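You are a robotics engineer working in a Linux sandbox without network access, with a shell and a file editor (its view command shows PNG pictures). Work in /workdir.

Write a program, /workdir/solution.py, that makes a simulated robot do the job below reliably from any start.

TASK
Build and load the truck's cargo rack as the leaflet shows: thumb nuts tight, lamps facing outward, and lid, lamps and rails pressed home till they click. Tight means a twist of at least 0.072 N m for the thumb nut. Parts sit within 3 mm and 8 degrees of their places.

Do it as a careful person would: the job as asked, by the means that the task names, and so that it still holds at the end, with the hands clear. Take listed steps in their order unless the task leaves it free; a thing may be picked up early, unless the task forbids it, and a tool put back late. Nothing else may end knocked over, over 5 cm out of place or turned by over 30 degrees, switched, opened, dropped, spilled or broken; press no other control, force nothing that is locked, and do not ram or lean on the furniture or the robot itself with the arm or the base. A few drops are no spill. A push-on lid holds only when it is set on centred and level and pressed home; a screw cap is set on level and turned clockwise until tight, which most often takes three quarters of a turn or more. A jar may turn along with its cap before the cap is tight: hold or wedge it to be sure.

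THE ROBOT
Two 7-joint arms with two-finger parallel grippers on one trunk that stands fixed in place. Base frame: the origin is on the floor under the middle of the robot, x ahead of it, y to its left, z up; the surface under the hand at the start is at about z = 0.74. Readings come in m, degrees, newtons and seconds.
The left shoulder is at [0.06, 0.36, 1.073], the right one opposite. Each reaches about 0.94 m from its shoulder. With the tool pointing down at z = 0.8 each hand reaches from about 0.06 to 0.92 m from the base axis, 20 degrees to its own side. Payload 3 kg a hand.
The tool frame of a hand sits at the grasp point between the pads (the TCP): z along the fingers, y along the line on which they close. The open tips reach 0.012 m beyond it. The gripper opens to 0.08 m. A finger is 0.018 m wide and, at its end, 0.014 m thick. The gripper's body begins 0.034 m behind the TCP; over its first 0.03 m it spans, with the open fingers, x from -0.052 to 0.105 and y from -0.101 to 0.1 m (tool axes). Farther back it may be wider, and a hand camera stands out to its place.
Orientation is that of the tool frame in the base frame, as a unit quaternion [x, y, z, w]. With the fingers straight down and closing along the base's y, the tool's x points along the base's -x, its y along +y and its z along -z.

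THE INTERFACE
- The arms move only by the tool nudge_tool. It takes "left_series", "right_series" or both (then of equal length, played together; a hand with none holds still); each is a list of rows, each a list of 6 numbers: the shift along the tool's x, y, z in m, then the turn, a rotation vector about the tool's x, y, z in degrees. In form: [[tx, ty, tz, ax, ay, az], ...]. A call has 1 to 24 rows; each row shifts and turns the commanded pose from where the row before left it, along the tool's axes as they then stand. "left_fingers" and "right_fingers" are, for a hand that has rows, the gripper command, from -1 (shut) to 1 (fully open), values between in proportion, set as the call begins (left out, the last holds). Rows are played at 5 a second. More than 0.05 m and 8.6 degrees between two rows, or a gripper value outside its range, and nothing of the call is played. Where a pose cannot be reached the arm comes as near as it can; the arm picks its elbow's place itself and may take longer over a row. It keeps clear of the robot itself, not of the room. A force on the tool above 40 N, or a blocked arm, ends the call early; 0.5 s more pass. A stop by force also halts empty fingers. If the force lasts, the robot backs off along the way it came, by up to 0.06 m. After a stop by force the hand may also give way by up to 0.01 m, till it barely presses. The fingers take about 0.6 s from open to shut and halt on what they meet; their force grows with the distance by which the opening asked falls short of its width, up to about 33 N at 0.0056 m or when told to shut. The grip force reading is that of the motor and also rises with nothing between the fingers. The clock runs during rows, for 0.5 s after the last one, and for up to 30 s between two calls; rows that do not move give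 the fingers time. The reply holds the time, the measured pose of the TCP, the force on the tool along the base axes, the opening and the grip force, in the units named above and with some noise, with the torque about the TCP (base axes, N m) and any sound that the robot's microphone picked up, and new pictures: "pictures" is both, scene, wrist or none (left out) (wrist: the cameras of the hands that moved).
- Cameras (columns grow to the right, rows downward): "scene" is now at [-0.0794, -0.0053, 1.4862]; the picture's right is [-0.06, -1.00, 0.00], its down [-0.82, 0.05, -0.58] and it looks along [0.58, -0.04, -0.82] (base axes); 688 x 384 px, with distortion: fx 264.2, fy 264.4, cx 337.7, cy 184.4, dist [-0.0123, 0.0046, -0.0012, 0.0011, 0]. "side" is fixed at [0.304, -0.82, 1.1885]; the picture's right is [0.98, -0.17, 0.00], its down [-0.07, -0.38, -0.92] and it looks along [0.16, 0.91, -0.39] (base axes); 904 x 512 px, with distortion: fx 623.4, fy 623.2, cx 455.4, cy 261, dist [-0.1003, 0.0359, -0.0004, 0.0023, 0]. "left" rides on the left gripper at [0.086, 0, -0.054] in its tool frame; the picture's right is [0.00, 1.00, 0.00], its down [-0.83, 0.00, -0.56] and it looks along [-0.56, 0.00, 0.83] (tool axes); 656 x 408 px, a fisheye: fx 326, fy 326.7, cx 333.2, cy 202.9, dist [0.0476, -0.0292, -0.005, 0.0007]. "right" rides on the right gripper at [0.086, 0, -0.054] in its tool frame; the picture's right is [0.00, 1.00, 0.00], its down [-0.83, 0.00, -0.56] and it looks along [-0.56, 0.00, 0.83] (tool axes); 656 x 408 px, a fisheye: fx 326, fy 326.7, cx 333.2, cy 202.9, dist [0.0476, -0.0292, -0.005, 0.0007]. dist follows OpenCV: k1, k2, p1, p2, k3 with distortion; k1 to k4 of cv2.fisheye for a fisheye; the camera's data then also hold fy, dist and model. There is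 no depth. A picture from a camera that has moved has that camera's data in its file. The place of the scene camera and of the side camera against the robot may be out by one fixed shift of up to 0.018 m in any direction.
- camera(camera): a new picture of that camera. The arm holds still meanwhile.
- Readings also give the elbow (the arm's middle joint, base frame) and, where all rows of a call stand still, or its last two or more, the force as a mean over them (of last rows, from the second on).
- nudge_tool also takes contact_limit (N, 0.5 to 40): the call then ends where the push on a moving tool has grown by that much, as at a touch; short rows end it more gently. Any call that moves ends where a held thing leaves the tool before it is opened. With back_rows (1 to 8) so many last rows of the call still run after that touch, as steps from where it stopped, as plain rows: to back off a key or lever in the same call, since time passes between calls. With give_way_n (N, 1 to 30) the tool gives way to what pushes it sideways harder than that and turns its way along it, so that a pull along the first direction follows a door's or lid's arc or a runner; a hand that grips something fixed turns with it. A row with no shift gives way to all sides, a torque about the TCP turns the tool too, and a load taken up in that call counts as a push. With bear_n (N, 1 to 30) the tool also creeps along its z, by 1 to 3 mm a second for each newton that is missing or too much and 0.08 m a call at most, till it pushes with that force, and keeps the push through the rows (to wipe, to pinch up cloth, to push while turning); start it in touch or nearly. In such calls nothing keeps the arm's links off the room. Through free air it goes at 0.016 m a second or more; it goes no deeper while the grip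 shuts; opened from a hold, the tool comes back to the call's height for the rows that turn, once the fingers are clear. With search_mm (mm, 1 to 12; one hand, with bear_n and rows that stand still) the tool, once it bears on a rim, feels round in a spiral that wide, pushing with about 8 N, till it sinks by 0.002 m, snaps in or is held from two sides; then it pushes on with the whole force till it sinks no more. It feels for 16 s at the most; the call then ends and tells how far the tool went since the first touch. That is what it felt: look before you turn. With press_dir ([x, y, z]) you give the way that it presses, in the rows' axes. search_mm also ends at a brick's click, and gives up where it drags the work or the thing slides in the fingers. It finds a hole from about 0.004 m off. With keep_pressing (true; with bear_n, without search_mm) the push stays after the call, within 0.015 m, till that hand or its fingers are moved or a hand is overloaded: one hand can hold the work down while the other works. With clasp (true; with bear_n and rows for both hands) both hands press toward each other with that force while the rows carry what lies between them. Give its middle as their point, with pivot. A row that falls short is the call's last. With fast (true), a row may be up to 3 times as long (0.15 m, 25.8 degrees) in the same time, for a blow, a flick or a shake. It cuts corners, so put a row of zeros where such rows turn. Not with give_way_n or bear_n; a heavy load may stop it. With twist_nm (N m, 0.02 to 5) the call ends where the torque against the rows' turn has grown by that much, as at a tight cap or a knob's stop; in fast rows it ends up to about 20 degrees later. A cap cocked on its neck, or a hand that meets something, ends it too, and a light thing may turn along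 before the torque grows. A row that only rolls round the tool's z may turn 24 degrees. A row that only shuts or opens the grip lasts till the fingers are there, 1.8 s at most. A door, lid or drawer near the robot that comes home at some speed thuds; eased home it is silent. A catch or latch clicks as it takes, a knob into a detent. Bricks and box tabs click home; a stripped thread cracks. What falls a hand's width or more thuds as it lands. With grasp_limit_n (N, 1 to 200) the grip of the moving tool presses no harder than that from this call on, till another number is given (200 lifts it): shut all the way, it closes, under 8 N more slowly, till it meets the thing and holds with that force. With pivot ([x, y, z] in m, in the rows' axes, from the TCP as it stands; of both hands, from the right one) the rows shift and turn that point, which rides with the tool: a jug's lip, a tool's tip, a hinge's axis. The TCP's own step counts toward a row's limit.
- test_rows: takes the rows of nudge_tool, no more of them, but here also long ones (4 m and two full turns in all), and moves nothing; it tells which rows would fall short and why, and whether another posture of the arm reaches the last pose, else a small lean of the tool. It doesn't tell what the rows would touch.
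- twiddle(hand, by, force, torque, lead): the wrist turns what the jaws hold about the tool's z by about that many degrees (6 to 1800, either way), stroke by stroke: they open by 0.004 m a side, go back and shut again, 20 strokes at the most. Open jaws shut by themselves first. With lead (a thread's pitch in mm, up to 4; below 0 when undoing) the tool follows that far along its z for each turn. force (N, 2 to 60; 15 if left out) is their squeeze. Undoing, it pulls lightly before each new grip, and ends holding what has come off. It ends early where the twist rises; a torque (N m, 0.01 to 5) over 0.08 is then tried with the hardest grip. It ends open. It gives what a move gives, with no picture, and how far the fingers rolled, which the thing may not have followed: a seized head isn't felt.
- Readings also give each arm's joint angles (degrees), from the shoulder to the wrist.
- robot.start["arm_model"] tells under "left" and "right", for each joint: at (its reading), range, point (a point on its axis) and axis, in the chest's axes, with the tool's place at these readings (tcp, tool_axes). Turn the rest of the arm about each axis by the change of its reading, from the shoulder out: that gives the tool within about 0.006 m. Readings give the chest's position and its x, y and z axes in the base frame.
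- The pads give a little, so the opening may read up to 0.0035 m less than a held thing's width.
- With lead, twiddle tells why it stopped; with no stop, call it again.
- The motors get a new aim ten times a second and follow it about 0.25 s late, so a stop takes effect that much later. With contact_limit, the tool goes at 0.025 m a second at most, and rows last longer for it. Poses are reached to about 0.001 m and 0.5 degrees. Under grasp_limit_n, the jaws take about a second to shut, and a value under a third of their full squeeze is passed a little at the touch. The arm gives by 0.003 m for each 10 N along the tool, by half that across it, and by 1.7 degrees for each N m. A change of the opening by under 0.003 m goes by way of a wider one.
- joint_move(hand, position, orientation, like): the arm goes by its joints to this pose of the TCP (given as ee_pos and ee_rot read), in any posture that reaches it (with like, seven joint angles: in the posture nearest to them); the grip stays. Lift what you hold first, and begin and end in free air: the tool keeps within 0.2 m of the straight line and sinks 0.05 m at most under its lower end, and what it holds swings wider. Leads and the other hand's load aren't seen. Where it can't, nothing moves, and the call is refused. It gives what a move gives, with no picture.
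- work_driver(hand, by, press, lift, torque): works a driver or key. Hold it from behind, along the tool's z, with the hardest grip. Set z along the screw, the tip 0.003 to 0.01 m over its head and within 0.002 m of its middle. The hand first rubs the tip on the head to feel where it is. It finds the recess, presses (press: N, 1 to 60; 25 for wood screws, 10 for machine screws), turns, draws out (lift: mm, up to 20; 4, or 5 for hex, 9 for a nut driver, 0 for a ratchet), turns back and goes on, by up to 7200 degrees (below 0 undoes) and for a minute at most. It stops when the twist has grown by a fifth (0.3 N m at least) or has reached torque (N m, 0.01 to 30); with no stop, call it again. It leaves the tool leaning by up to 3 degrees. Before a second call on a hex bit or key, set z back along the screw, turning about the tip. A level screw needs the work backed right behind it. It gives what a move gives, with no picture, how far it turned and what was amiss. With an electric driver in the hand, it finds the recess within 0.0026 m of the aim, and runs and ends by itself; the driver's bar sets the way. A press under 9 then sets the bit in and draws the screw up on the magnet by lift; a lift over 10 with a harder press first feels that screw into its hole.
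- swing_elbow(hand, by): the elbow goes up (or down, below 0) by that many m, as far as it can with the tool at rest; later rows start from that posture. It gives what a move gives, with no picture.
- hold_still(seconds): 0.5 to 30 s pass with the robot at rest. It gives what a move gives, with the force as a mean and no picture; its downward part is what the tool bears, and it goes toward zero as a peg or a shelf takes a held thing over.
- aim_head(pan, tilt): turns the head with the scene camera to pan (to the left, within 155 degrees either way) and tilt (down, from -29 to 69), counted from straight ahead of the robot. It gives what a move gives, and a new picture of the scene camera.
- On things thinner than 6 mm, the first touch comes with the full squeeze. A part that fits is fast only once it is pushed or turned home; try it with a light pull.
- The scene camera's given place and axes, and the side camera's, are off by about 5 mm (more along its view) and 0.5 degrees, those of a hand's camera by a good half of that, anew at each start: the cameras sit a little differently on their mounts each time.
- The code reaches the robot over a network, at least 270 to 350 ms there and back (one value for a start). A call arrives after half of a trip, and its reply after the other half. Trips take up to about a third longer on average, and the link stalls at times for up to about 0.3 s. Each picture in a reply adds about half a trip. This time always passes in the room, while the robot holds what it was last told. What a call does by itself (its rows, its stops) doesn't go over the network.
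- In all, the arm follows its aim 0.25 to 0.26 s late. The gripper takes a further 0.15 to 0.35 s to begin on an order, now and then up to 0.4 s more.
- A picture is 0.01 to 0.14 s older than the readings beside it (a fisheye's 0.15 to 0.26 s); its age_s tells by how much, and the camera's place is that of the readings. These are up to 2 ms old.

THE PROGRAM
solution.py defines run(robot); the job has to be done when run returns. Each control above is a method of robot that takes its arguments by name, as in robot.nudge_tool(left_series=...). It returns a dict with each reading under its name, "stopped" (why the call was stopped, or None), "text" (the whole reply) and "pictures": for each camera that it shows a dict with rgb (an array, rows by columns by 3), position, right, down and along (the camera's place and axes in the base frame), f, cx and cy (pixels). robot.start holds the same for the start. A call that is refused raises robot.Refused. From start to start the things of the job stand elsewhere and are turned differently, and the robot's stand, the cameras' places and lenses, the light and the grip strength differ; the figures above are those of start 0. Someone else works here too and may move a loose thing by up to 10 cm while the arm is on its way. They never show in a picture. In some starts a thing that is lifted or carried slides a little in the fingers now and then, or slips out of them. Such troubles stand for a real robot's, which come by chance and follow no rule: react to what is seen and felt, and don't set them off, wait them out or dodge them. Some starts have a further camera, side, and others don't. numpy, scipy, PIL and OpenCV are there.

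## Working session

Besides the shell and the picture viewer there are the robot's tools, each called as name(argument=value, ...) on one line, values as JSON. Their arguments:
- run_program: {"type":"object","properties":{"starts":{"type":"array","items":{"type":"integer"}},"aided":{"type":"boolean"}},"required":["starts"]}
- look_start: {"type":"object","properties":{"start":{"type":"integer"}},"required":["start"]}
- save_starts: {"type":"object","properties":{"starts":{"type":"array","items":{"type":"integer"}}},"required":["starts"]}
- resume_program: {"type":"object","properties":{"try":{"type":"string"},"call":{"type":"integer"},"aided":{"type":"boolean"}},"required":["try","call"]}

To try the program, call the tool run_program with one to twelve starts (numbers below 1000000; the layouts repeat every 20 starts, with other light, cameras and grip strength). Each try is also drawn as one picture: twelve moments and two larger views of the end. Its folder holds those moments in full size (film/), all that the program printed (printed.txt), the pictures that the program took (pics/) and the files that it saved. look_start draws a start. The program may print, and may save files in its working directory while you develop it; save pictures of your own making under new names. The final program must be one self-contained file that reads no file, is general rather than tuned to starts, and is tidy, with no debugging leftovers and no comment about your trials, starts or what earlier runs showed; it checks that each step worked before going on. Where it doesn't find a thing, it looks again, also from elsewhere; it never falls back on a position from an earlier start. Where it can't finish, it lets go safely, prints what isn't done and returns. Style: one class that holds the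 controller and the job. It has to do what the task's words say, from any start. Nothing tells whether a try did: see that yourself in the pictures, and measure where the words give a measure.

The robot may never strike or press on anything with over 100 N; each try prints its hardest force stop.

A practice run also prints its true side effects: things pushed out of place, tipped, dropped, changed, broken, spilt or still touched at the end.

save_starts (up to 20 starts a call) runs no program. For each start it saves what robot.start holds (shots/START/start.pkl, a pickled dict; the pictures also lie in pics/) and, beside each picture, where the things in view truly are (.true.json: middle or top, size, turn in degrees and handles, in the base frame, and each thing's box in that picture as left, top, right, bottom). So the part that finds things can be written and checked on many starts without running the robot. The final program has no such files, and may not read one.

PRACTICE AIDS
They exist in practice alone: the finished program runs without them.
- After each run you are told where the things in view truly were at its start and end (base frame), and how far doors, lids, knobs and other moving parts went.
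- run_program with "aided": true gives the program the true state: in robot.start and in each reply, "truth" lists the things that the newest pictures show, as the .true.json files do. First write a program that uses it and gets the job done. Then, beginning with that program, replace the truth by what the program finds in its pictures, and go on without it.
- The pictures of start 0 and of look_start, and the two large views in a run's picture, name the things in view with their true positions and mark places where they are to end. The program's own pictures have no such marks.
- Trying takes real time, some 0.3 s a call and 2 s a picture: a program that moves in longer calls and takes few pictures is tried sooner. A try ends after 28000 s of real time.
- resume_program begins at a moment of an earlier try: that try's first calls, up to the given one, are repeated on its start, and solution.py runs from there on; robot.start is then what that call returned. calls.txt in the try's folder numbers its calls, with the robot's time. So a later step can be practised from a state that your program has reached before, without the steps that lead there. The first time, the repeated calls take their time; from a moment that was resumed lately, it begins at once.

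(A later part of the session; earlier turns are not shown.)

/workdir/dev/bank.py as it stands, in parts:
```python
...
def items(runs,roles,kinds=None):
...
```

run_program(starts=[132,133,134,135,136,137,138,139,101,102,103,104])

```text
start 132: the program ran to its end; ended at 897 s after 325 calls; force stops 0; side effects: none; picture: runs/036_start132/film.png
truly, at the start (base frame, m): cargo rack deck middle [0.583, 0.026, 0.762], turned -93.0 degrees; sand ladder middle [0.469, 0.226, 0.752], turned -92.0 degrees; sand ladder middle [0.531, 0.223, 0.752], turned -92.0 degrees; red jerry can middle [0.735, 0.159, 0.764], turned -118.0 degrees; green jerry can middle [0.508, 0.313, 0.764], turned 156.0 degrees; blue jerry can middle [0.671, 0.254, 0.764], turned 24.0 degrees; model cool box middle [0.454, 0.09, 0.755], turned -117.0 degrees; model gas bottle middle [0.795, -0.22, 0.763], turned 99.0 degrees; model fire extinguisher middle [0.458, -0.195, 0.763], turned -177.0 degrees; model tool chest middle [0.439, -0.147, 0.751], turned 121.0 degrees; thumb nut middle [0.47, -0.031, 0.748], turned 94.0 degrees; thumb nut middle [0.61, 0.185, 0.748], turned 168.0 degrees; cool box lid middle [0.444, -0.266, 0.747], turned -172.0 degrees; model spot lamp middle [0.717, -0.199, 0.757], turned -35.0 degrees; model spot lamp middle [0.522, -0.165, 0.757], turned -10.0 degrees; model spot lamp middle [0.539, -0.206, 0.757], turned 179.0 degrees
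truly, at the end (base frame, m): cargo rack deck middle [0.581, 0.029, 0.762], turned -93.0 degrees; sand ladder middle [0.616, 0.041, 0.764], turned -93.0 degrees; sand ladder middle [0.616, 0.041, 0.769], turned -93.0 degrees; red jerry can middle [0.548, 0.127, 0.778], turned -93.0 degrees; green jerry can middle [0.586, 0.125, 0.778], turned -93.0 degrees; blue jerry can middle [0.624, 0.123, 0.778], turned -94.0 degrees; model cool box middle [0.552, 0.062, 0.769], turned -93.0 degrees; model gas bottle middle [0.547, 0.0, 0.777], turned 136.0 degrees; model fire extinguisher middle [0.545, -0.042, 0.777], turned -94.0 degrees; model tool chest middle [0.606, -0.043, 0.765], turned 87.0 degrees; thumb nut middle [0.613, 0.005, 0.78], turned 13.0 degrees; thumb nut middle [0.617, 0.077, 0.78], turned 166.0 degrees; cool box lid middle [0.552, 0.062, 0.786], turned -93.0 degrees; model spot lamp middle [0.626, -0.083, 0.771], turned -93.0 degrees; model spot lamp middle [0.593, -0.081, 0.771], turned -93.0 degrees; model spot lamp middle [0.559, -0.079, 0.771], turned -92.0 degrees
The rack is built and loaded.

start 133: the program ran to its end; ended at 1110 s after 356 calls; force stops 0; side effects: none; picture: runs/036_start133/film.png
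truly, at the start (base frame, m): cargo rack deck middle [0.563, -0.015, 0.762], turned 90.0 degrees; sand ladder middle [0.564, 0.178, 0.752], turned -83.0 degrees; sand ladder middle [0.626, 0.185, 0.752], turned -83.0 degrees; red jerry can middle [0.751, 0.237, 0.764], turned -136.0 degrees; green jerry can middle [0.457, 0.204, 0.764], turned 167.0 degrees; blue jerry can middle [0.731, 0.162, 0.764], turned -2.0 degrees; model cool box middle [0.564, -0.256, 0.755], turned 127.0 degrees; model gas bottle middle [0.7, -0.352, 0.763], turned -103.0 degrees; model fire extinguisher middle [0.443, -0.229, 0.763], turned 35.0 degrees; model tool chest middle [0.488, -0.301, 0.751], turned -113.0 degrees; thumb nut middle [0.432, 0.076, 0.748], turned -29.0 degrees; thumb nut middle [0.684, 0.133, 0.748], turned 92.0 degrees; cool box lid middle [0.416, -0.31, 0.747], turned -85.0 degrees; model spot lamp middle [0.57, -0.33, 0.757], turned -77.0 degrees; model spot lamp middle [0.65, -0.339, 0.757], turned 108.0 degrees; model spot lamp middle [0.439, -0.117, 0.757], turned -28.0 degrees
truly, at the end (base frame, m): cargo rack deck middle [0.562, -0.012, 0.762], turned 90.0 degrees; sand ladder middle [0.529, -0.026, 0.764], turned -90.0 degrees; sand ladder middle [0.53, -0.026, 0.769], turned -90.0 degrees; red jerry can middle [0.601, -0.107, 0.778], turned 90.0 degrees; green jerry can middle [0.562, -0.107, 0.778], turned 90.0 degrees; blue jerry can middle [0.524, -0.108, 0.778], turned 91.0 degrees; model cool box middle [0.594, -0.044, 0.769], turned 90.0 degrees; model gas bottle middle [0.595, 0.019, 0.777], turned -35.0 degrees; model fire extinguisher middle [0.595, 0.06, 0.777], turned 90.0 degrees; model tool chest middle [0.534, 0.058, 0.765], turned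 -90.0 degrees; thumb nut middle [0.53, -0.062, 0.78], turned -52.0 degrees; thumb nut middle [0.529, 0.01, 0.78], turned 121.0 degrees; cool box lid middle [0.594, -0.044, 0.786], turned -90.0 degrees; model spot lamp middle [0.545, 0.098, 0.771], turned 91.0 degrees; model spot lamp middle [0.511, 0.098, 0.771], turned 91.0 degrees; model spot lamp middle [0.613, 0.098, 0.771], turned 91.0 degrees
Setback: stopped in row 13 (left hand): the held thing left the tool; the commanded pose is now the measured one.
The rack is built and loaded.

start 134: the program ran to its end; ended at 977 s after 336 calls; force stops 0; side effects: none; picture: runs/036_start134/film.png
truly, at the start (base frame, m): cargo rack deck middle [0.447, -0.026, 0.762], turned -89.0 degrees; sand ladder middle [0.307, 0.211, 0.752], turned -97.0 degrees; sand ladder middle [0.369, 0.204, 0.752], turned -97.0 degrees; red jerry can middle [0.588, 0.223, 0.764], turned -145.0 degrees; green jerry can middle [0.621, 0.145, 0.764], turned -77.0 degrees; blue jerry can middle [0.464, 0.227, 0.764], turned -17.0 degrees; model cool box middle [0.309, 0.075, 0.755], turned 135.0 degrees; model gas bottle middle [0.598, -0.355, 0.763], turned -116.0 degrees; model fire extinguisher middle [0.479, -0.352, 0.763], turned -64.0 degrees; model tool chest middle [0.324, -0.099, 0.751], turned 88.0 degrees; thumb nut middle [0.625, 0.082, 0.748], turned -92.0 degrees; thumb nut middle [0.254, 0.252, 0.748], turned -63.0 degrees; cool box lid middle [0.346, -0.266, 0.747], turned 72.0 degrees; model spot lamp middle [0.292, -0.163, 0.757], turned 133.0 degrees; model spot lamp middle [0.306, -0.364, 0.757], turned -18.0 degrees; model spot lamp middle [0.281, -0.254, 0.757], turned -125.0 degrees
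truly, at the end (base frame, m): cargo rack deck middle [0.443, -0.025, 0.762], turned -87.0 degrees; sand ladder middle [0.475, -0.01, 0.769], turned -87.0 degrees; sand ladder middle [0.475, -0.01, 0.764], turned -87.0 degrees; red jerry can middle [0.4, 0.069, 0.778], turned -88.0 degrees; green jerry can middle [0.439, 0.071, 0.778], turned -87.0 degrees; blue jerry can middle [0.476, 0.072, 0.778], turned -88.0 degrees; model cool box middle [0.41, 0.006, 0.769], turned 93.0 degrees; model gas bottle middle [0.411, -0.057, 0.777], turned -73.0 degrees; model fire extinguisher middle [0.413, -0.099, 0.777], turned -88.0 degrees; model tool chest middle [0.474, -0.094, 0.765], turned -88.0 degrees; thumb nut middle [0.474, 0.026, 0.78], turned -103.0 degrees; thumb nut middle [0.477, -0.046, 0.78], turned -118.0 degrees; cool box lid middle [0.41, 0.006, 0.786], turned 93.0 degrees; model spot lamp middle [0.465, -0.134, 0.771], turned -88.0 degrees; model spot lamp middle [0.397, -0.137, 0.771], turned -87.0 degrees; model spot lamp middle [0.431, -0.136, 0.771], turned -88.0 degrees
The rack is built and loaded.

start 135: the program ran to its end; ended at 976 s after 339 calls; force stops 0; side effects: none; picture: runs/036_start135/film.png
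truly, at the start (base frame, m): cargo rack deck middle [0.548, -0.021, 0.762], turned -92.0 degrees; sand ladder middle [0.454, 0.189, 0.752], turned -96.0 degrees; sand ladder middle [0.515, 0.183, 0.752], turned -96.0 degrees; red jerry can middle [0.611, 0.174, 0.764], turned -144.0 degrees; green jerry can middle [0.647, 0.26, 0.764], turned 112.0 degrees; blue jerry can middle [0.374, 0.269, 0.764], turned -117.0 degrees; model cool box middle [0.47, -0.228, 0.755], turned -156.0 degrees; model gas bottle middle [0.386, -0.119, 0.763], turned -38.0 degrees; model fire extinguisher middle [0.385, -0.172, 0.763], turned 58.0 degrees; model tool chest middle [0.626, -0.336, 0.751], turned 58.0 degrees; thumb nut middle [0.393, -0.035, 0.748], turned 115.0 degrees; thumb nut middle [0.422, 0.03, 0.748], turned -158.0 degrees; cool box lid middle [0.38, -0.35, 0.747], turned 27.0 degrees; model spot lamp middle [0.546, -0.194, 0.757], turned 24.0 degrees; model spot lamp middle [0.598, -0.241, 0.763], turned 26.0 degrees; model spot lamp middle [0.521, -0.291, 0.757], turned -80.0 degrees
truly, at the end (base frame, m): cargo rack deck middle [0.545, -0.018, 0.762], turned -93.0 degrees; sand ladder middle [0.578, -0.005, 0.764], turned -92.0 degrees; sand ladder middle [0.578, -0.005, 0.769], turned -92.0 degrees; red jerry can middle [0.511, 0.079, 0.778], turned -93.0 degrees; green jerry can middle [0.55, 0.077, 0.778], turned -93.0 degrees; blue jerry can middle [0.588, 0.076, 0.778], turned -93.0 degrees; model cool box middle [0.515, 0.015, 0.769], turned -93.0 degrees; model gas bottle middle [0.511, -0.047, 0.777], turned -35.0 degrees; model fire extinguisher middle [0.508, -0.089, 0.777], turned -93.0 degrees; model tool chest middle [0.569, -0.089, 0.765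], turned 87.0 degrees; thumb nut middle [0.577, -0.041, 0.78], turned 88.0 degrees; thumb nut middle [0.58, 0.03, 0.78], turned -179.0 degrees; cool box lid middle [0.515, 0.015, 0.786], turned 87.0 degrees; model spot lamp middle [0.591, -0.13, 0.771], turned -93.0 degrees; model spot lamp middle [0.523, -0.127, 0.771], turned -93.0 degrees; model spot lamp middle [0.557, -0.128, 0.771], turned -93.0 degrees
The rack is built and loaded.

start 136: the program ran to its end; ended at 1001 s after 349 calls; force stops 0; side effects: none; picture: runs/036_start136/film.png
truly, at the start (base frame, m): cargo rack deck middle [0.537, 0.055, 0.762], turned -90.0 degrees; sand ladder middle [0.39, 0.306, 0.752], turned -88.0 degrees; sand ladder middle [0.452, 0.309, 0.752], turned -88.0 degrees; red jerry can middle [0.389, -0.015, 0.764], turned 57.0 degrees; green jerry can middle [0.514, 0.361, 0.764], turned 30.0 degrees; blue jerry can middle [0.665, 0.313, 0.764], turned 51.0 degrees; model cool box middle [0.725, -0.171, 0.755], turned -92.0 degrees; model gas bottle middle [0.711, -0.271, 0.763], turned -56.0 degrees; model fire extinguisher middle [0.39, -0.18, 0.763], turned 102.0 degrees; model tool chest middle [0.516, -0.256, 0.751], turned -117.0 degrees; thumb nut middle [0.563, 0.248, 0.748], turned 47.0 degrees; thumb nut middle [0.432, 0.12, 0.748], turned 7.0 degrees; cool box lid middle [0.483, -0.139, 0.747], turned -106.0 degrees; model spot lamp middle [0.692, 0.165, 0.757], turned -146.0 degrees; model spot lamp middle [0.441, -0.22, 0.757], turned 96.0 degrees; model spot lamp middle [0.7, -0.224, 0.757], turned -78.0 degrees
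truly, at the end (base frame, m): cargo rack deck middle [0.534, 0.057, 0.762], turned -92.0 degrees; sand ladder middle [0.568, 0.07, 0.769], turned -91.0 degrees; sand ladder middle [0.568, 0.07, 0.764], turned -91.0 degrees; red jerry can middle [0.499, 0.154, 0.778], turned -91.0 degrees; green jerry can middle [0.537, 0.153, 0.778], turned -91.0 degrees; blue jerry can middle [0.574, 0.153, 0.778], turned -92.0 degrees; model cool box middle [0.504, 0.09, 0.769], turned -92.0 degrees; model gas bottle middle [0.5, 0.028, 0.777], turned -38.0 degrees; model fire extinguisher middle [0.499, -0.014, 0.777], turned -93.0 degrees; model tool chest middle [0.56, -0.013, 0.765], turned -92.0 degrees; thumb nut middle [0.569, 0.107, 0.78], turned 45.0 degrees; thumb nut middle [0.567, 0.035, 0.78], turned -104.0 degrees; cool box lid middle [0.504, 0.09, 0.786], turned -91.0 degrees; model spot lamp middle [0.481, -0.051, 0.771], turned -92.0 degrees; model spot lamp middle [0.549, -0.052, 0.771], turned -91.0 degrees; model spot lamp middle [0.583, -0.053, 0.771], turned -92.0 degrees
Setback: stopped in row 13 (left hand): the held thing left the tool; the commanded pose is now the measured one.
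The rack is built and loaded.

start 137: the program ran to its end; ended at 1038 s after 339 calls; force stops 0; side effects: none; picture: runs/036_start137/film.png
truly, at the start (base frame, m): cargo rack deck middle [0.383, 0.049, 0.762], turned -175.0 degrees; sand ladder middle [0.452, 0.238, 0.752], turned -61.0 degrees; sand ladder middle [0.506, 0.269, 0.752], turned -61.0 degrees; red jerry can middle [0.617, 0.306, 0.764], turned 132.0 degrees; green jerry can middle [0.719, 0.185, 0.764], turned -86.0 degrees; blue jerry can middle [0.58, 0.136, 0.764], turned -81.0 degrees; model cool box middle [0.353, -0.249, 0.755], turned -101.0 degrees; model gas bottle middle [0.375, -0.112, 0.763], turned -171.0 degrees; model fire extinguisher middle [0.315, -0.109, 0.763], turned -30.0 degrees; model tool chest middle [0.347, -0.162, 0.751], turned -62.0 degrees; thumb nut middle [0.496, -0.072, 0.748], turned -12.0 degrees; thumb nut middle [0.305, 0.317, 0.748], turned 160.0 degrees; cool box lid middle [0.476, -0.288, 0.747], turned 122.0 degrees; model spot lamp middle [0.427, -0.221, 0.757], turned -101.0 degrees; model spot lamp middle [0.52, -0.163, 0.763], turned -60.0 degrees; model spot lamp middle [0.273, -0.223, 0.757], turned 53.0 degrees
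truly, at the end (base frame, m): cargo rack deck middle [0.383, 0.05, 0.762], turned -175.0 degrees; sand ladder middle [0.399, 0.019, 0.764], turned -175.0 degrees; sand ladder middle [0.399, 0.019, 0.769], turned -174.0 degrees; red jerry can middle [0.475, 0.096, 0.778], turned -176.0 degrees; green jerry can middle [0.479, 0.059, 0.778], turned -175.0 degrees; blue jerry can middle [0.482, 0.021, 0.778], turned -175.0 degrees; model cool box middle [0.411, 0.083, 0.769], turned 5.0 degrees; model gas bottle middle [0.35, 0.081, 0.777], turned 139.0 degrees; model fire extinguisher middle [0.309, 0.077, 0.777], turned -174.0 degrees; model tool chest middle [0.316, 0.016, 0.765], turned 4.0 degrees; thumb nut middle [0.436, 0.022, 0.78], turned -19.0 degrees; thumb nut middle [0.364, 0.015, 0.78], turned 51.0 degrees; cool box lid middle [0.411, 0.083, 0.786], turned -175.0 degrees; model spot lamp middle [0.278, -0.011, 0.771], turned -175.0 degrees; model spot lamp middle [0.275, 0.023, 0.771], turned -175.0 degrees; model spot lamp middle [0.272, 0.057, 0.771], turned -175.0 degrees
The rack is built and loaded.

start 138: the program ran to its end; ended at 1044 s after 361 calls; force stops 0; side effects: none; picture: runs/036_start138/film.png
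truly, at the start (base frame, m): cargo rack deck middle [0.537, -0.045, 0.762], turned -90.0 degrees; sand ladder middle [0.497, 0.165, 0.752], turned -86.0 degrees; sand ladder middle [0.559, 0.17, 0.752], turned -86.0 degrees; red jerry can middle [0.426, 0.152, 0.764], turned 162.0 degrees; green jerry can middle [0.706, 0.166, 0.764], turned -143.0 degrees; blue jerry can middle [0.433, 0.305, 0.764], turned -163.0 degrees; model cool box middle [0.496, -0.299, 0.755], turned -169.0 degrees; model gas bottle middle [0.415, -0.303, 0.763], turned 77.0 degrees; model fire extinguisher middle [0.394, -0.068, 0.763], turned -82.0 degrees; model tool chest middle [0.694, -0.35, 0.751], turned -85.0 degrees; thumb nut middle [0.388, 0.038, 0.748], turned -100.0 degrees; thumb nut middle [0.686, 0.106, 0.748], turned -32.0 degrees; cool box lid middle [0.457, -0.23, 0.747], turned 37.0 degrees; model spot lamp middle [0.71, -0.201, 0.757], turned 94.0 degrees; model spot lamp middle [0.391, -0.248, 0.757], turned -138.0 degrees; model spot lamp middle [0.532, -0.228, 0.757], turned -51.0 degrees
truly, at the end (base frame, m): cargo rack deck middle [0.523, -0.037, 0.762], turned -103.0 degrees; sand ladder middle [0.559, -0.031, 0.764], turned -103.0 degrees; sand ladder middle [0.558, -0.031, 0.769], turned -103.0 degrees; red jerry can middle [0.507, 0.064, 0.778], turned -104.0 degrees; green jerry can middle [0.544, 0.056, 0.778], turned -103.0 degrees; blue jerry can middle [0.581, 0.048, 0.778], turned -104.0 degrees; model cool box middle [0.499, 0.001, 0.769], turned -103.0 degrees; model gas bottle middle [0.484, -0.059, 0.777], turned 86.0 degrees; model fire extinguisher middle [0.474, -0.1, 0.777], turned -104.0 degrees; model tool chest middle [0.535, -0.112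, 0.765], turned -102.0 degrees; thumb nut middle [0.566, 0.004, 0.78], turned -120.0 degrees; thumb nut middle [0.55, -0.066, 0.78], turned -47.0 degrees; cool box lid middle [0.499, 0.001, 0.786], turned 77.0 degrees; model spot lamp middle [0.515, -0.148, 0.771], turned -103.0 degrees; model spot lamp middle [0.449, -0.132, 0.771], turned -102.0 degrees; model spot lamp middle [0.548, -0.155, 0.771], turned -103.0 degrees
Setback: the fingers did not get the thumb nut.
The rack is built and loaded.

start 139: the program ran to its end; ended at 953 s after 335 calls; force stops 0; side effects: none; picture: runs/036_start139/film.png
truly, at the start (base frame, m): cargo rack deck middle [0.594, 0.028, 0.762], turned -88.0 degrees; sand ladder middle [0.509, 0.26, 0.752], turned -95.0 degrees; sand ladder middle [0.57, 0.255, 0.752], turned -95.0 degrees; red jerry can middle [0.809, 0.097, 0.764], turned 89.0 degrees; green jerry can middle [0.747, 0.331, 0.764], turned -51.0 degrees; blue jerry can middle [0.478, 0.081, 0.764], turned 47.0 degrees; model cool box middle [0.488, -0.192, 0.755], turned 79.0 degrees; model gas bottle middle [0.653, -0.287, 0.763], turned 66.0 degrees; model fire extinguisher middle [0.588, -0.129, 0.763], turned 133.0 degrees; model tool chest middle [0.817, -0.289, 0.751], turned -106.0 degrees; thumb nut middle [0.727, 0.143, 0.748], turned -65.0 degrees; thumb nut middle [0.452, -0.007, 0.748], turned -155.0 degrees; cool box lid middle [0.563, -0.202, 0.747], turned 113.0 degrees; model spot lamp middle [0.478, -0.072, 0.757], turned -113.0 degrees; model spot lamp middle [0.735, -0.244, 0.757], turned -105.0 degrees; model spot lamp middle [0.732, -0.128, 0.757], turned -96.0 degrees
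truly, at the end (base frame, m): cargo rack deck middle [0.592, 0.028, 0.762], turned -87.0 degrees; sand ladder middle [0.624, 0.044, 0.764], turned -87.0 degrees; sand ladder middle [0.624, 0.044, 0.769], turned -87.0 degrees; red jerry can middle [0.549, 0.123, 0.778], turned -87.0 degrees; green jerry can middle [0.586, 0.124, 0.778], turned -87.0 degrees; blue jerry can middle [0.625, 0.127, 0.778], turned -87.0 degrees; model cool box middle [0.559, 0.058, 0.769], turned 93.0 degrees; model gas bottle middle [0.56, -0.004, 0.777], turned 106.0 degrees; model fire extinguisher middle [0.562, -0.046, 0.777], turned -86.0 degrees; model tool chest middle [0.623, -0.04, 0.765], turned -87.0 degrees; thumb nut middle [0.622, 0.08, 0.78], turned -60.0 degrees; thumb nut middle [0.626, 0.008, 0.78], turned -180.0 degrees; cool box lid middle [0.559, 0.058, 0.786], turned 93.0 degrees; model spot lamp middle [0.648, -0.078, 0.771], turned -87.0 degrees; model spot lamp middle [0.614, -0.08, 0.771], turned -88.0 degrees; model spot lamp middle [0.58, -0.082, 0.771], turned -87.0 degrees
The rack is built and loaded.

start 101: the program ran to its end; ended at 1260 s after 401 calls; force stops 0; side effects: none; picture: runs/036_start101/film.png
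truly, at the start (base frame, m): cargo rack deck middle [0.453, -0.006, 0.762], turned -92.0 degrees; sand ladder middle [0.287, 0.235, 0.752], turned -97.0 degrees; sand ladder middle [0.348, 0.227, 0.752], turned -97.0 degrees; red jerry can middle [0.533, 0.178, 0.764], turned -171.0 degrees; green jerry can middle [0.611, 0.148, 0.764], turned 92.0 degrees; blue jerry can middle [0.326, 0.108, 0.764], turned 13.0 degrees; model cool box middle [0.328, -0.2, 0.755], turned -85.0 degrees; model gas bottle middle [0.399, -0.228, 0.763], turned -64.0 degrees; model fire extinguisher middle [0.581, -0.179, 0.763], turned 28.0 degrees; model tool chest middle [0.315, -0.118, 0.751], turned -133.0 degrees; thumb nut middle [0.338, -0.059, 0.748], turned -143.0 degrees; thumb nut middle [0.539, 0.274, 0.748], turned 6.0 degrees; cool box lid middle [0.454, -0.285, 0.747], turned -94.0 degrees; model spot lamp middle [0.408, -0.167, 0.757], turned 15.0 degrees; model spot lamp middle [0.551, -0.3, 0.757], turned 140.0 degrees; model spot lamp middle [0.595, -0.121, 0.757], turned 42.0 degrees
truly, at the end (base frame, m): cargo rack deck middle [0.45, -0.005, 0.762], turned -92.0 degrees; sand ladder middle [0.484, 0.007, 0.769], turned -92.0 degrees; sand ladder middle [0.484, 0.008, 0.764], turned -92.0 degrees; red jerry can middle [0.415, 0.092, 0.778], turned -92.0 degrees; green jerry can middle [0.453, 0.09, 0.778], turned -92.0 degrees; blue jerry can middle [0.491, 0.09, 0.778], turned -92.0 degrees; model cool box middle [0.42, 0.027, 0.769], turned -92.0 degrees; model gas bottle middle [0.416, -0.035, 0.777], turned -58.0 degrees; model fire extinguisher middle [0.414, -0.077, 0.777], turned -89.0 degrees; model tool chest middle [0.475, -0.076, 0.765], turned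 -92.0 degrees; thumb nut middle [0.485, 0.044, 0.78], turned 137.0 degrees; thumb nut middle [0.482, -0.028, 0.78], turned -40.0 degrees; cool box lid middle [0.42, 0.027, 0.786], turned -92.0 degrees; model spot lamp middle [0.498, -0.116, 0.771], turned -92.0 degrees; model spot lamp middle [0.43, -0.114, 0.771], turned -91.0 degrees; model spot lamp middle [0.396, -0.113, 0.771], turned -92.0 degrees
Setback: the thumb nut has moved.
Setback: stopped in row 15 (left hand): the held thing left the tool; the commanded pose is now the measured one.
The rack is built and loaded.

start 102: the program ran to its end; ended at 1050 s after 336 calls; force stops 0; side effects: none; picture: runs/036_start102/film.png
truly, at the start (base frame, m): cargo rack deck middle [0.599, 0.032, 0.762], turned -89.0 degrees; sand ladder middle [0.575, 0.236, 0.752], turned -85.0 degrees; sand ladder middle [0.637, 0.241, 0.752], turned -85.0 degrees; red jerry can middle [0.464, 0.089, 0.764], turned 81.0 degrees; green jerry can middle [0.542, 0.325, 0.764], turned 7.0 degrees; blue jerry can middle [0.481, 0.019, 0.764], turned 139.0 degrees; model cool box middle [0.497, -0.187, 0.755], turned -100.0 degrees; model gas bottle middle [0.497, -0.292, 0.763], turned -9.0 degrees; model fire extinguisher middle [0.738, -0.193, 0.763], turned -167.0 degrees; model tool chest middle [0.787, -0.257, 0.751], turned -11.0 degrees; thumb nut middle [0.51, 0.203, 0.748], turned 42.0 degrees; thumb nut middle [0.734, 0.258, 0.748], turned 77.0 degrees; cool box lid middle [0.47, -0.058, 0.747], turned -145.0 degrees; model spot lamp middle [0.43, 0.012, 0.757], turned -157.0 degrees; model spot lamp middle [0.753, -0.102, 0.757], turned -77.0 degrees; model spot lamp middle [0.736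, -0.291, 0.757], turned 117.0 degrees
truly, at the end (base frame, m): cargo rack deck middle [0.595, 0.037, 0.762], turned -90.0 degrees; sand ladder middle [0.629, 0.051, 0.764], turned -90.0 degrees; sand ladder middle [0.629, 0.05, 0.769], turned -90.0 degrees; red jerry can middle [0.558, 0.133, 0.778], turned -90.0 degrees; green jerry can middle [0.596, 0.133, 0.778], turned -90.0 degrees; blue jerry can middle [0.633, 0.132, 0.778], turned -90.0 degrees; model cool box middle [0.564, 0.068, 0.769], turned -90.0 degrees; model gas bottle middle [0.562, 0.006, 0.777], turned 39.0 degrees; model fire extinguisher middle [0.562, -0.035, 0.777], turned -91.0 degrees; model tool chest middle [0.622, -0.033, 0.765], turned -90.0 degrees; thumb nut middle [0.629, 0.087, 0.78], turned 19.0 degrees; thumb nut middle [0.628, 0.015, 0.78], turned -2.0 degrees; cool box lid middle [0.564, 0.068, 0.786], turned -90.0 degrees; model spot lamp middle [0.578, -0.073, 0.771], turned -90.0 degrees; model spot lamp middle [0.646, -0.073, 0.771], turned -90.0 degrees; model spot lamp middle [0.612, -0.073, 0.771], turned -90.0 degrees
The rack is built and loaded.

start 103: the program ran to its end; ended at 979 s after 338 calls; force stops 0; side effects: none; picture: runs/036_start103/film.png
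truly, at the start (base frame, m): cargo rack deck middle [0.451, 0.093, 0.762], turned -90.0 degrees; sand ladder middle [0.371, 0.387, 0.752], turned -95.0 degrees; sand ladder middle [0.433, 0.382, 0.752], turned -95.0 degrees; red jerry can middle [0.595, 0.252, 0.764], turned -177.0 degrees; green jerry can middle [0.562, 0.373, 0.764], turned 6.0 degrees; blue jerry can middle [0.485, 0.32, 0.764], turned -73.0 degrees; model cool box middle [0.335, 0.168, 0.755], turned -98.0 degrees; model gas bottle middle [0.324, -0.201, 0.763], turned 108.0 degrees; model fire extinguisher middle [0.323, 0.252, 0.763], turned 164.0 degrees; model tool chest middle [0.464, -0.188, 0.751], turned 2.0 degrees; thumb nut middle [0.536, 0.265, 0.748], turned 111.0 degrees; thumb nut middle [0.272, 0.223, 0.748], turned 23.0 degrees; cool box lid middle [0.307, 0.062, 0.747], turned 9.0 degrees; model spot lamp middle [0.329, -0.064, 0.757], turned -67.0 degrees; model spot lamp middle [0.575, -0.176, 0.757], turned 2.0 degrees; model spot lamp middle [0.399, -0.148, 0.757], turned -93.0 degrees
truly, at the end (base frame, m): cargo rack deck middle [0.447, 0.096, 0.762], turned -93.0 degrees; sand ladder middle [0.48, 0.109, 0.769], turned -93.0 degrees; sand ladder middle [0.48, 0.109, 0.764], turned -93.0 degrees; red jerry can middle [0.414, 0.195, 0.778], turned -94.0 degrees; green jerry can middle [0.453, 0.192, 0.778], turned -93.0 degrees; blue jerry can middle [0.49, 0.19, 0.778], turned -94.0 degrees; model cool box middle [0.417, 0.131, 0.769], turned -93.0 degrees; model gas bottle middle [0.412, 0.068, 0.777], turned 139.0 degrees; model fire extinguisher middle [0.409, 0.026, 0.777], turned -94.0 degrees; model tool chest middle [0.471, 0.025, 0.765], turned 87.0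 degrees; thumb nut middle [0.483, 0.144, 0.78], turned 86.0 degrees; thumb nut middle [0.478, 0.072, 0.78], turned 26.0 degrees; cool box lid middle [0.417, 0.131, 0.786], turned 87.0 degrees; model spot lamp middle [0.423, -0.012, 0.771], turned -94.0 degrees; model spot lamp middle [0.457, -0.014, 0.771], turned -94.0 degrees; model spot lamp middle [0.389, -0.01, 0.771], turned -94.0 degrees
The rack is built and loaded.

start 104: the program ran to its end; ended at 1029 s after 353 calls; force stops 0; side effects: none; picture: runs/036_start104/film.png
truly, at the start (base frame, m): cargo rack deck middle [0.424, 0.027, 0.762], turned -88.0 degrees; sand ladder middle [0.364, 0.232, 0.752], turned -90.0 degrees; sand ladder middle [0.426, 0.232, 0.752], turned -90.0 degrees; red jerry can middle [0.376, 0.349, 0.764], turned 80.0 degrees; green jerry can middle [0.567, 0.252, 0.764], turned -161.0 degrees; blue jerry can middle [0.284, 0.008, 0.764], turned 71.0 degrees; model cool box middle [0.282, -0.188, 0.755], turned 10.0 degrees; model gas bottle middle [0.513, -0.284, 0.763], turned -110.0 degrees; model fire extinguisher middle [0.275, -0.121, 0.763], turned 161.0 degrees; model tool chest middle [0.437, -0.3, 0.751], turned 72.0 degrees; thumb nut middle [0.28, 0.165, 0.748], turned -3.0 degrees; thumb nut middle [0.491, 0.242, 0.748], turned 19.0 degrees; cool box lid middle [0.624, -0.111, 0.747], turned 21.0 degrees; model spot lamp middle [0.428, -0.193, 0.757], turned -141.0 degrees; model spot lamp middle [0.379, -0.233, 0.757], turned -157.0 degrees; model spot lamp middle [0.381, -0.157, 0.757], turned -19.0 degrees
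truly, at the end (base frame, m): cargo rack deck middle [0.423, 0.026, 0.762], turned -87.0 degrees; sand ladder middle [0.456, 0.041, 0.769], turned -88.0 degrees; sand ladder middle [0.456, 0.041, 0.764], turned -88.0 degrees; red jerry can middle [0.381, 0.12, 0.778], turned -87.0 degrees; green jerry can middle [0.419, 0.121, 0.778], turned -87.0 degrees; blue jerry can middle [0.457, 0.123, 0.778], turned -88.0 degrees; model cool box middle [0.39, 0.055, 0.769], turned 93.0 degrees; model gas bottle middle [0.392, -0.006, 0.777], turned -78.0 degrees; model fire extinguisher middle [0.394, -0.047, 0.777], turned -89.0 degrees; model tool chest middle [0.455, -0.043, 0.765], turned 93.0 degrees; thumb nut middle [0.457, 0.005, 0.78], turned -60.0 degrees; thumb nut middle [0.454, 0.077, 0.78], turned -56.0 degrees; cool box lid middle [0.39, 0.055, 0.786], turned 92.0 degrees; model spot lamp middle [0.412, -0.085, 0.771], turned -87.0 degrees; model spot lamp middle [0.378, -0.086, 0.771], turned -87.0 degrees; model spot lamp middle [0.446, -0.083, 0.771], turned -88.0 degrees
Setback: the thumb nut has moved.
The rack is built and loaded.
```

```bash
cd /workdir; ls runs/036_start138; ls runs/036_start138/pics | tail -4; cd dev; cat > fin36.py <<'E'
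import numpy as np
# deck x,y,yaw ; then (name, x, y, z, yaw) from the run's reply
R={
132:((.581,.029,-93),"L .616 .041 .764 -93;L .616 .041 .769 -93;red .548 .127 .778 -93;green .586 .125 .778 -93;blue .624 .123 .778 -94;box .552 .062 .769 -93;bot .547 0 .777 136;ext .545 -.042 .777 -94;chest .606 -.043 .765 87;nut .613 .005 .78 13;nut .617 .077 .78 166;lid .552 .062 .786 -93;lamp .626 -.083 .771 -93;lamp .593 -.081 .771 -93;lamp .559 -.079 .771 -92"),
133:((.562,-.012,90),"L .529 -.026 .764 -90;L .53 -.026 .769 -90;red .601 -.107 .778 90;green .562 -.107 .778 90;blue .524 -.108 .778 91;box .594 -.044 .769 90;bot .595 .019 .777 -35;ext .595 .06 .777 90;chest .534 .058 .765 -90;nut .53 -.062 .78 0;nut .529 .01 .78 0;lid .594 -.044 .786 -90;lamp .545 .098 .771 91;lamp .511 .098 .771 91;lamp .613 .098 .771 91"),
134:((.443,-.025,-87),"L .475 -.01 .769 -87;L .475 -.01 .764 -87;red .4 .069 .778 -88;green .439 .071 .778 -87;blue .476 .072 .778 -88;box .41 .006 .769 93;bot .411 -.057 .777 0;ext .413 -.099 .777 -88;chest .474 -.094 .765 -88;nut .474 .026 .78 0;nut .477 -.046 .78 0;lid .41 .006 .786 93;lamp .465 -.134 .771 -88;lamp .397 -.137 .771 -87;lamp .431 -.136 .771 -88"),
135:((.545,-.018,-93),"L .578 -.005 .764 -92;L .578 -.005 .769 -92;red .511 .079 .778 -93;green .55 .077 .778 -93;blue .588 .076 .778 -93;box .515 .015 .769 -93;bot .511 -.047 .777 0;ext .508 -.089 .777 -93;chest .569 -.089 .765 87;nut .577 -.041 .78 0;nut .58 .03 .78 0;lid .515 .015 .786 87;lamp .591 -.13 .771 -93;lamp .523 -.127 .771 -93;lamp .557 -.128 .771 -93"),
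136:((.534,.057,-92),"L .568 .07 .769 -91;L .568 .07 .764 -91;red .499 .154 .778 -91;green .537 .153 .778 -91;blue .574 .153 .778 -92;box .504 .09 .769 -92;bot .5 .028 .777 0;ext .499 -.014 .777 -93;chest .56 -.013 .765 -92;nut .569 .107 .78 0;nut .567 .035 .78 0;lid .504 .09 .786 -91;lamp .481 -.051 .771 -92;lamp .549 -.052 .771 -91;lamp .583 -.053 .771 -92"),
137:((.383,.05,-175),"L .399 .019 .764 -175;L .399 .019 .769 -174;red .475 .096 .778 -176;green .479 .059 .778 -175;blue .482 .021 .778 -175;box .411 .083 .769 5;bot .35 .081 .777 0;ext .309 .077 .777 -174;chest .316 .016 .765 4;nut .436 .022 .78 0;nut .364 .015 .78 0;lid .411 .083 .786 -175;lamp .278 -.011 .771 -175;lamp .275 .023 .771 -175;lamp .272 .057 .771 -175"),
138:((.523,-.037,-103),"L .559 -.031 .764 -103;L .558 -.031 .769 -103;red .507 .064 .778 -104;green .544 .056 .778 -103;blue .581 .048 .778 -104;box .499 .001 .769 -103;bot .484 -.059 .777 0;ext .474 -.1 .777 -104;chest .535 -.112 .765 -102;nut .566 .004 .78 0;nut .55 -.066 .78 0;lid .499 .001 .786 77;lamp .515 -.148 .771 -103;lamp .449 -.132 .771 -102;lamp .548 -.155 .771 -103"),
139:((.592,.028,-87),"L .624 .044 .764 -87;L .624 .044 .769 -87;red .549 .123 .778 -87;green .586 .124 .778 -87;blue .625 .127 .778 -87;box .559 .058 .769 93;bot .56 -.004 .777 0;ext .562 -.046 .777 -86;chest .623 -.04 .765 -87;nut .622 .08 .78 0;nut .626 .008 .78 0;lid .559 .058 .786 93;lamp .648 -.078 .771 -87;lamp .614 -.08 .771 -88;lamp .58 -.082 .771 -87"),
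101:((.45,-.005,-92),"L .484 .007 .769 -92;L .484 .008 .764 -92;red .415 .092 .778 -92;green .453 .09 .778 -92;blue .491 .09 .778 -92;box .42 .027 .769 -92;bot .416 -.035 .777 0;ext .414 -.077 .777 -89;chest .475 -.076 .765 -92;nut .485 .044 .78 0;nut .482 -.028 .78 0;lid .42 .027 .786 -92;lamp .498 -.116 .771 -92;lamp .43 -.114 .771 -91;lamp .396 -.113 .771 -92"),
102:((.595,.037,-90),"L .629 .051 .764 -90;L .629 .05 .769 -90;red .558 .133 .778 -90;green .596 .133 .778 -90;blue .633 .132 .778 -90;box .564 .068 .769 -90;bot .562 .006 .777 0;ext .562 -.035 .777 -91;chest .622 -.033 .765 -90;nut .629 .087 .78 0;nut .628 .015 .78 0;lid .564 .068 .786 -90;lamp .578 -.073 .771 -90;lamp .646 -.073 .771 -90;lamp .612 -.073 .771 -90"),
103:((.447,.096,-93),"L .48 .109 .769 -93;L .48 .109 .764 -93;red .414 .195 .778 -94;green .453 .192 .778 -93;blue .49 .19 .778 -94;box .417 .131 .769 -93;bot .412 .068 .777 0;ext .409 .026 .777 -94;chest .471 .025 .765 87;nut .483 .144 .78 0;nut .478 .072 .78 0;lid .417 .131 .786 87;lamp .423 -.012 .771 -94;lamp .457 -.014 .771 -94;lamp .389 -.01 .771 -94"),
104:((.423,.026,-87),"L .456 .041 .769 -88;L .456 .041 .764 -88;red .381 .12 .778 -87;green .419 .121 .778 -87;blue .457 .123 .778 -88;box .39 .055 .769 93;bot .392 -.006 .777 0;ext .394 -.047 .777 -89;chest .455 -.043 .765 93;nut .457 .005 .78 0;nut .454 .077 .78 0;lid .39 .055 .786 92;lamp .412 -.085 .771 -87;lamp .378 -.086 .771 -87;lamp .446 -.083 .771 -88")}
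P=dict(L=([(-14,33)],180,(.764,.769)),red=([(-96,-38)],360,(.778,)),green=([(-96,0)],360,(.778,)),blue=([(-96,38)],360,(.778,)),box=([(-32,-31)],180,(.769,)),lid=([(-32,-31)],180,(.786,)),bot=([(30,-33)],0,(.777,)),ext=([(72,-33)],360,(.777,)),chest=([(70,28)],180,(.765,)),nut=([(-50,33),(22,33)],0,(.78,)),lamp=([(110,y) for y in (51,17,-17,-51)],360,(.771,)))
for s,((X,Y,A),txt) in R.items():
    c,n=np.cos(np.radians(A)),np.sin(np.radians(A)); d=[];t=[];z=[]
    for it in txt.split(';'):
        k,*v=it.split(); x,y,h,a=map(float,v); p=np.array([c*(x-X)+n*(y-Y),-n*(x-X)+c*(y-Y)])*1000; pl,per,hs=P[k]
        d.append((min(np.hypot(*(p-q)) for q in pl),k)); z.append(min(abs(h-q) for q in hs)*1000); t.append((abs((a-A+per/2)%per-per/2) if per else 0,k))
    print(s,'max off %.1f mm (%s)'%max(d),'max turn %.0f deg (%s)'%max(t),'max height off %.0f mm'%max(z))
E
python3 fin36.py; python3 - <<'E'
import glob,cv2,numpy as np
for tag,S in (('a',(132,133,134,135)),('b',(136,137,138,139)),('c',(101,102,103,104))):
    rows=[]
    for s in S:
        f=sorted(glob.glob('/workdir/runs/036_start%d/pics/*.png'%s))[-3:]
        r=np.hstack([cv2.imread(x)[10:340,60:600] for x in f]); cv2.putText(r,str(s),(5,25),0,0.9,(0,255,255),2); rows.append(r)
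    cv2.imwrite('/tmp/end_%s.png'%tag,np.vstack(rows))
E
```

```text
calls.txt
film
film.png
pics
printed.txt
solution.py
408_right.json
408_right.png
409_right.json
409_right.png
132 max off 1.3 mm (L) max turn 1 deg (lamp) max height off 0 mm
133 max off 1.4 mm (red) max turn 1 deg (lamp) max height off 0 mm
134 max off 1.0 mm (green) max turn 1 deg (red) max height off 0 mm
135 max off 1.4 mm (red) max turn 1 deg (L) max height off 0 mm
136 max off 2.5 mm (lamp) max turn 1 deg (red) max height off 0 mm
137 max off 1.4 mm (lid) max turn 1 deg (red) max height off 0 mm
138 max off 1.2 mm (red) max turn 1 deg (red) max height off 0 mm
139 max off 1.4 mm (lamp) max turn 1 deg (lamp) max height off 0 mm
101 max off 1.3 mm (ext) max turn 3 deg (ext) max height off 0 mm
102 max off 1.4 mm (L) max turn 1 deg (ext) max height off 0 mm
103 max off 1.8 mm (lamp) max turn 1 deg (red) max height off 0 mm
104 max off 1.4 mm (lid) max turn 2 deg (ext) max height off 0 mm
```

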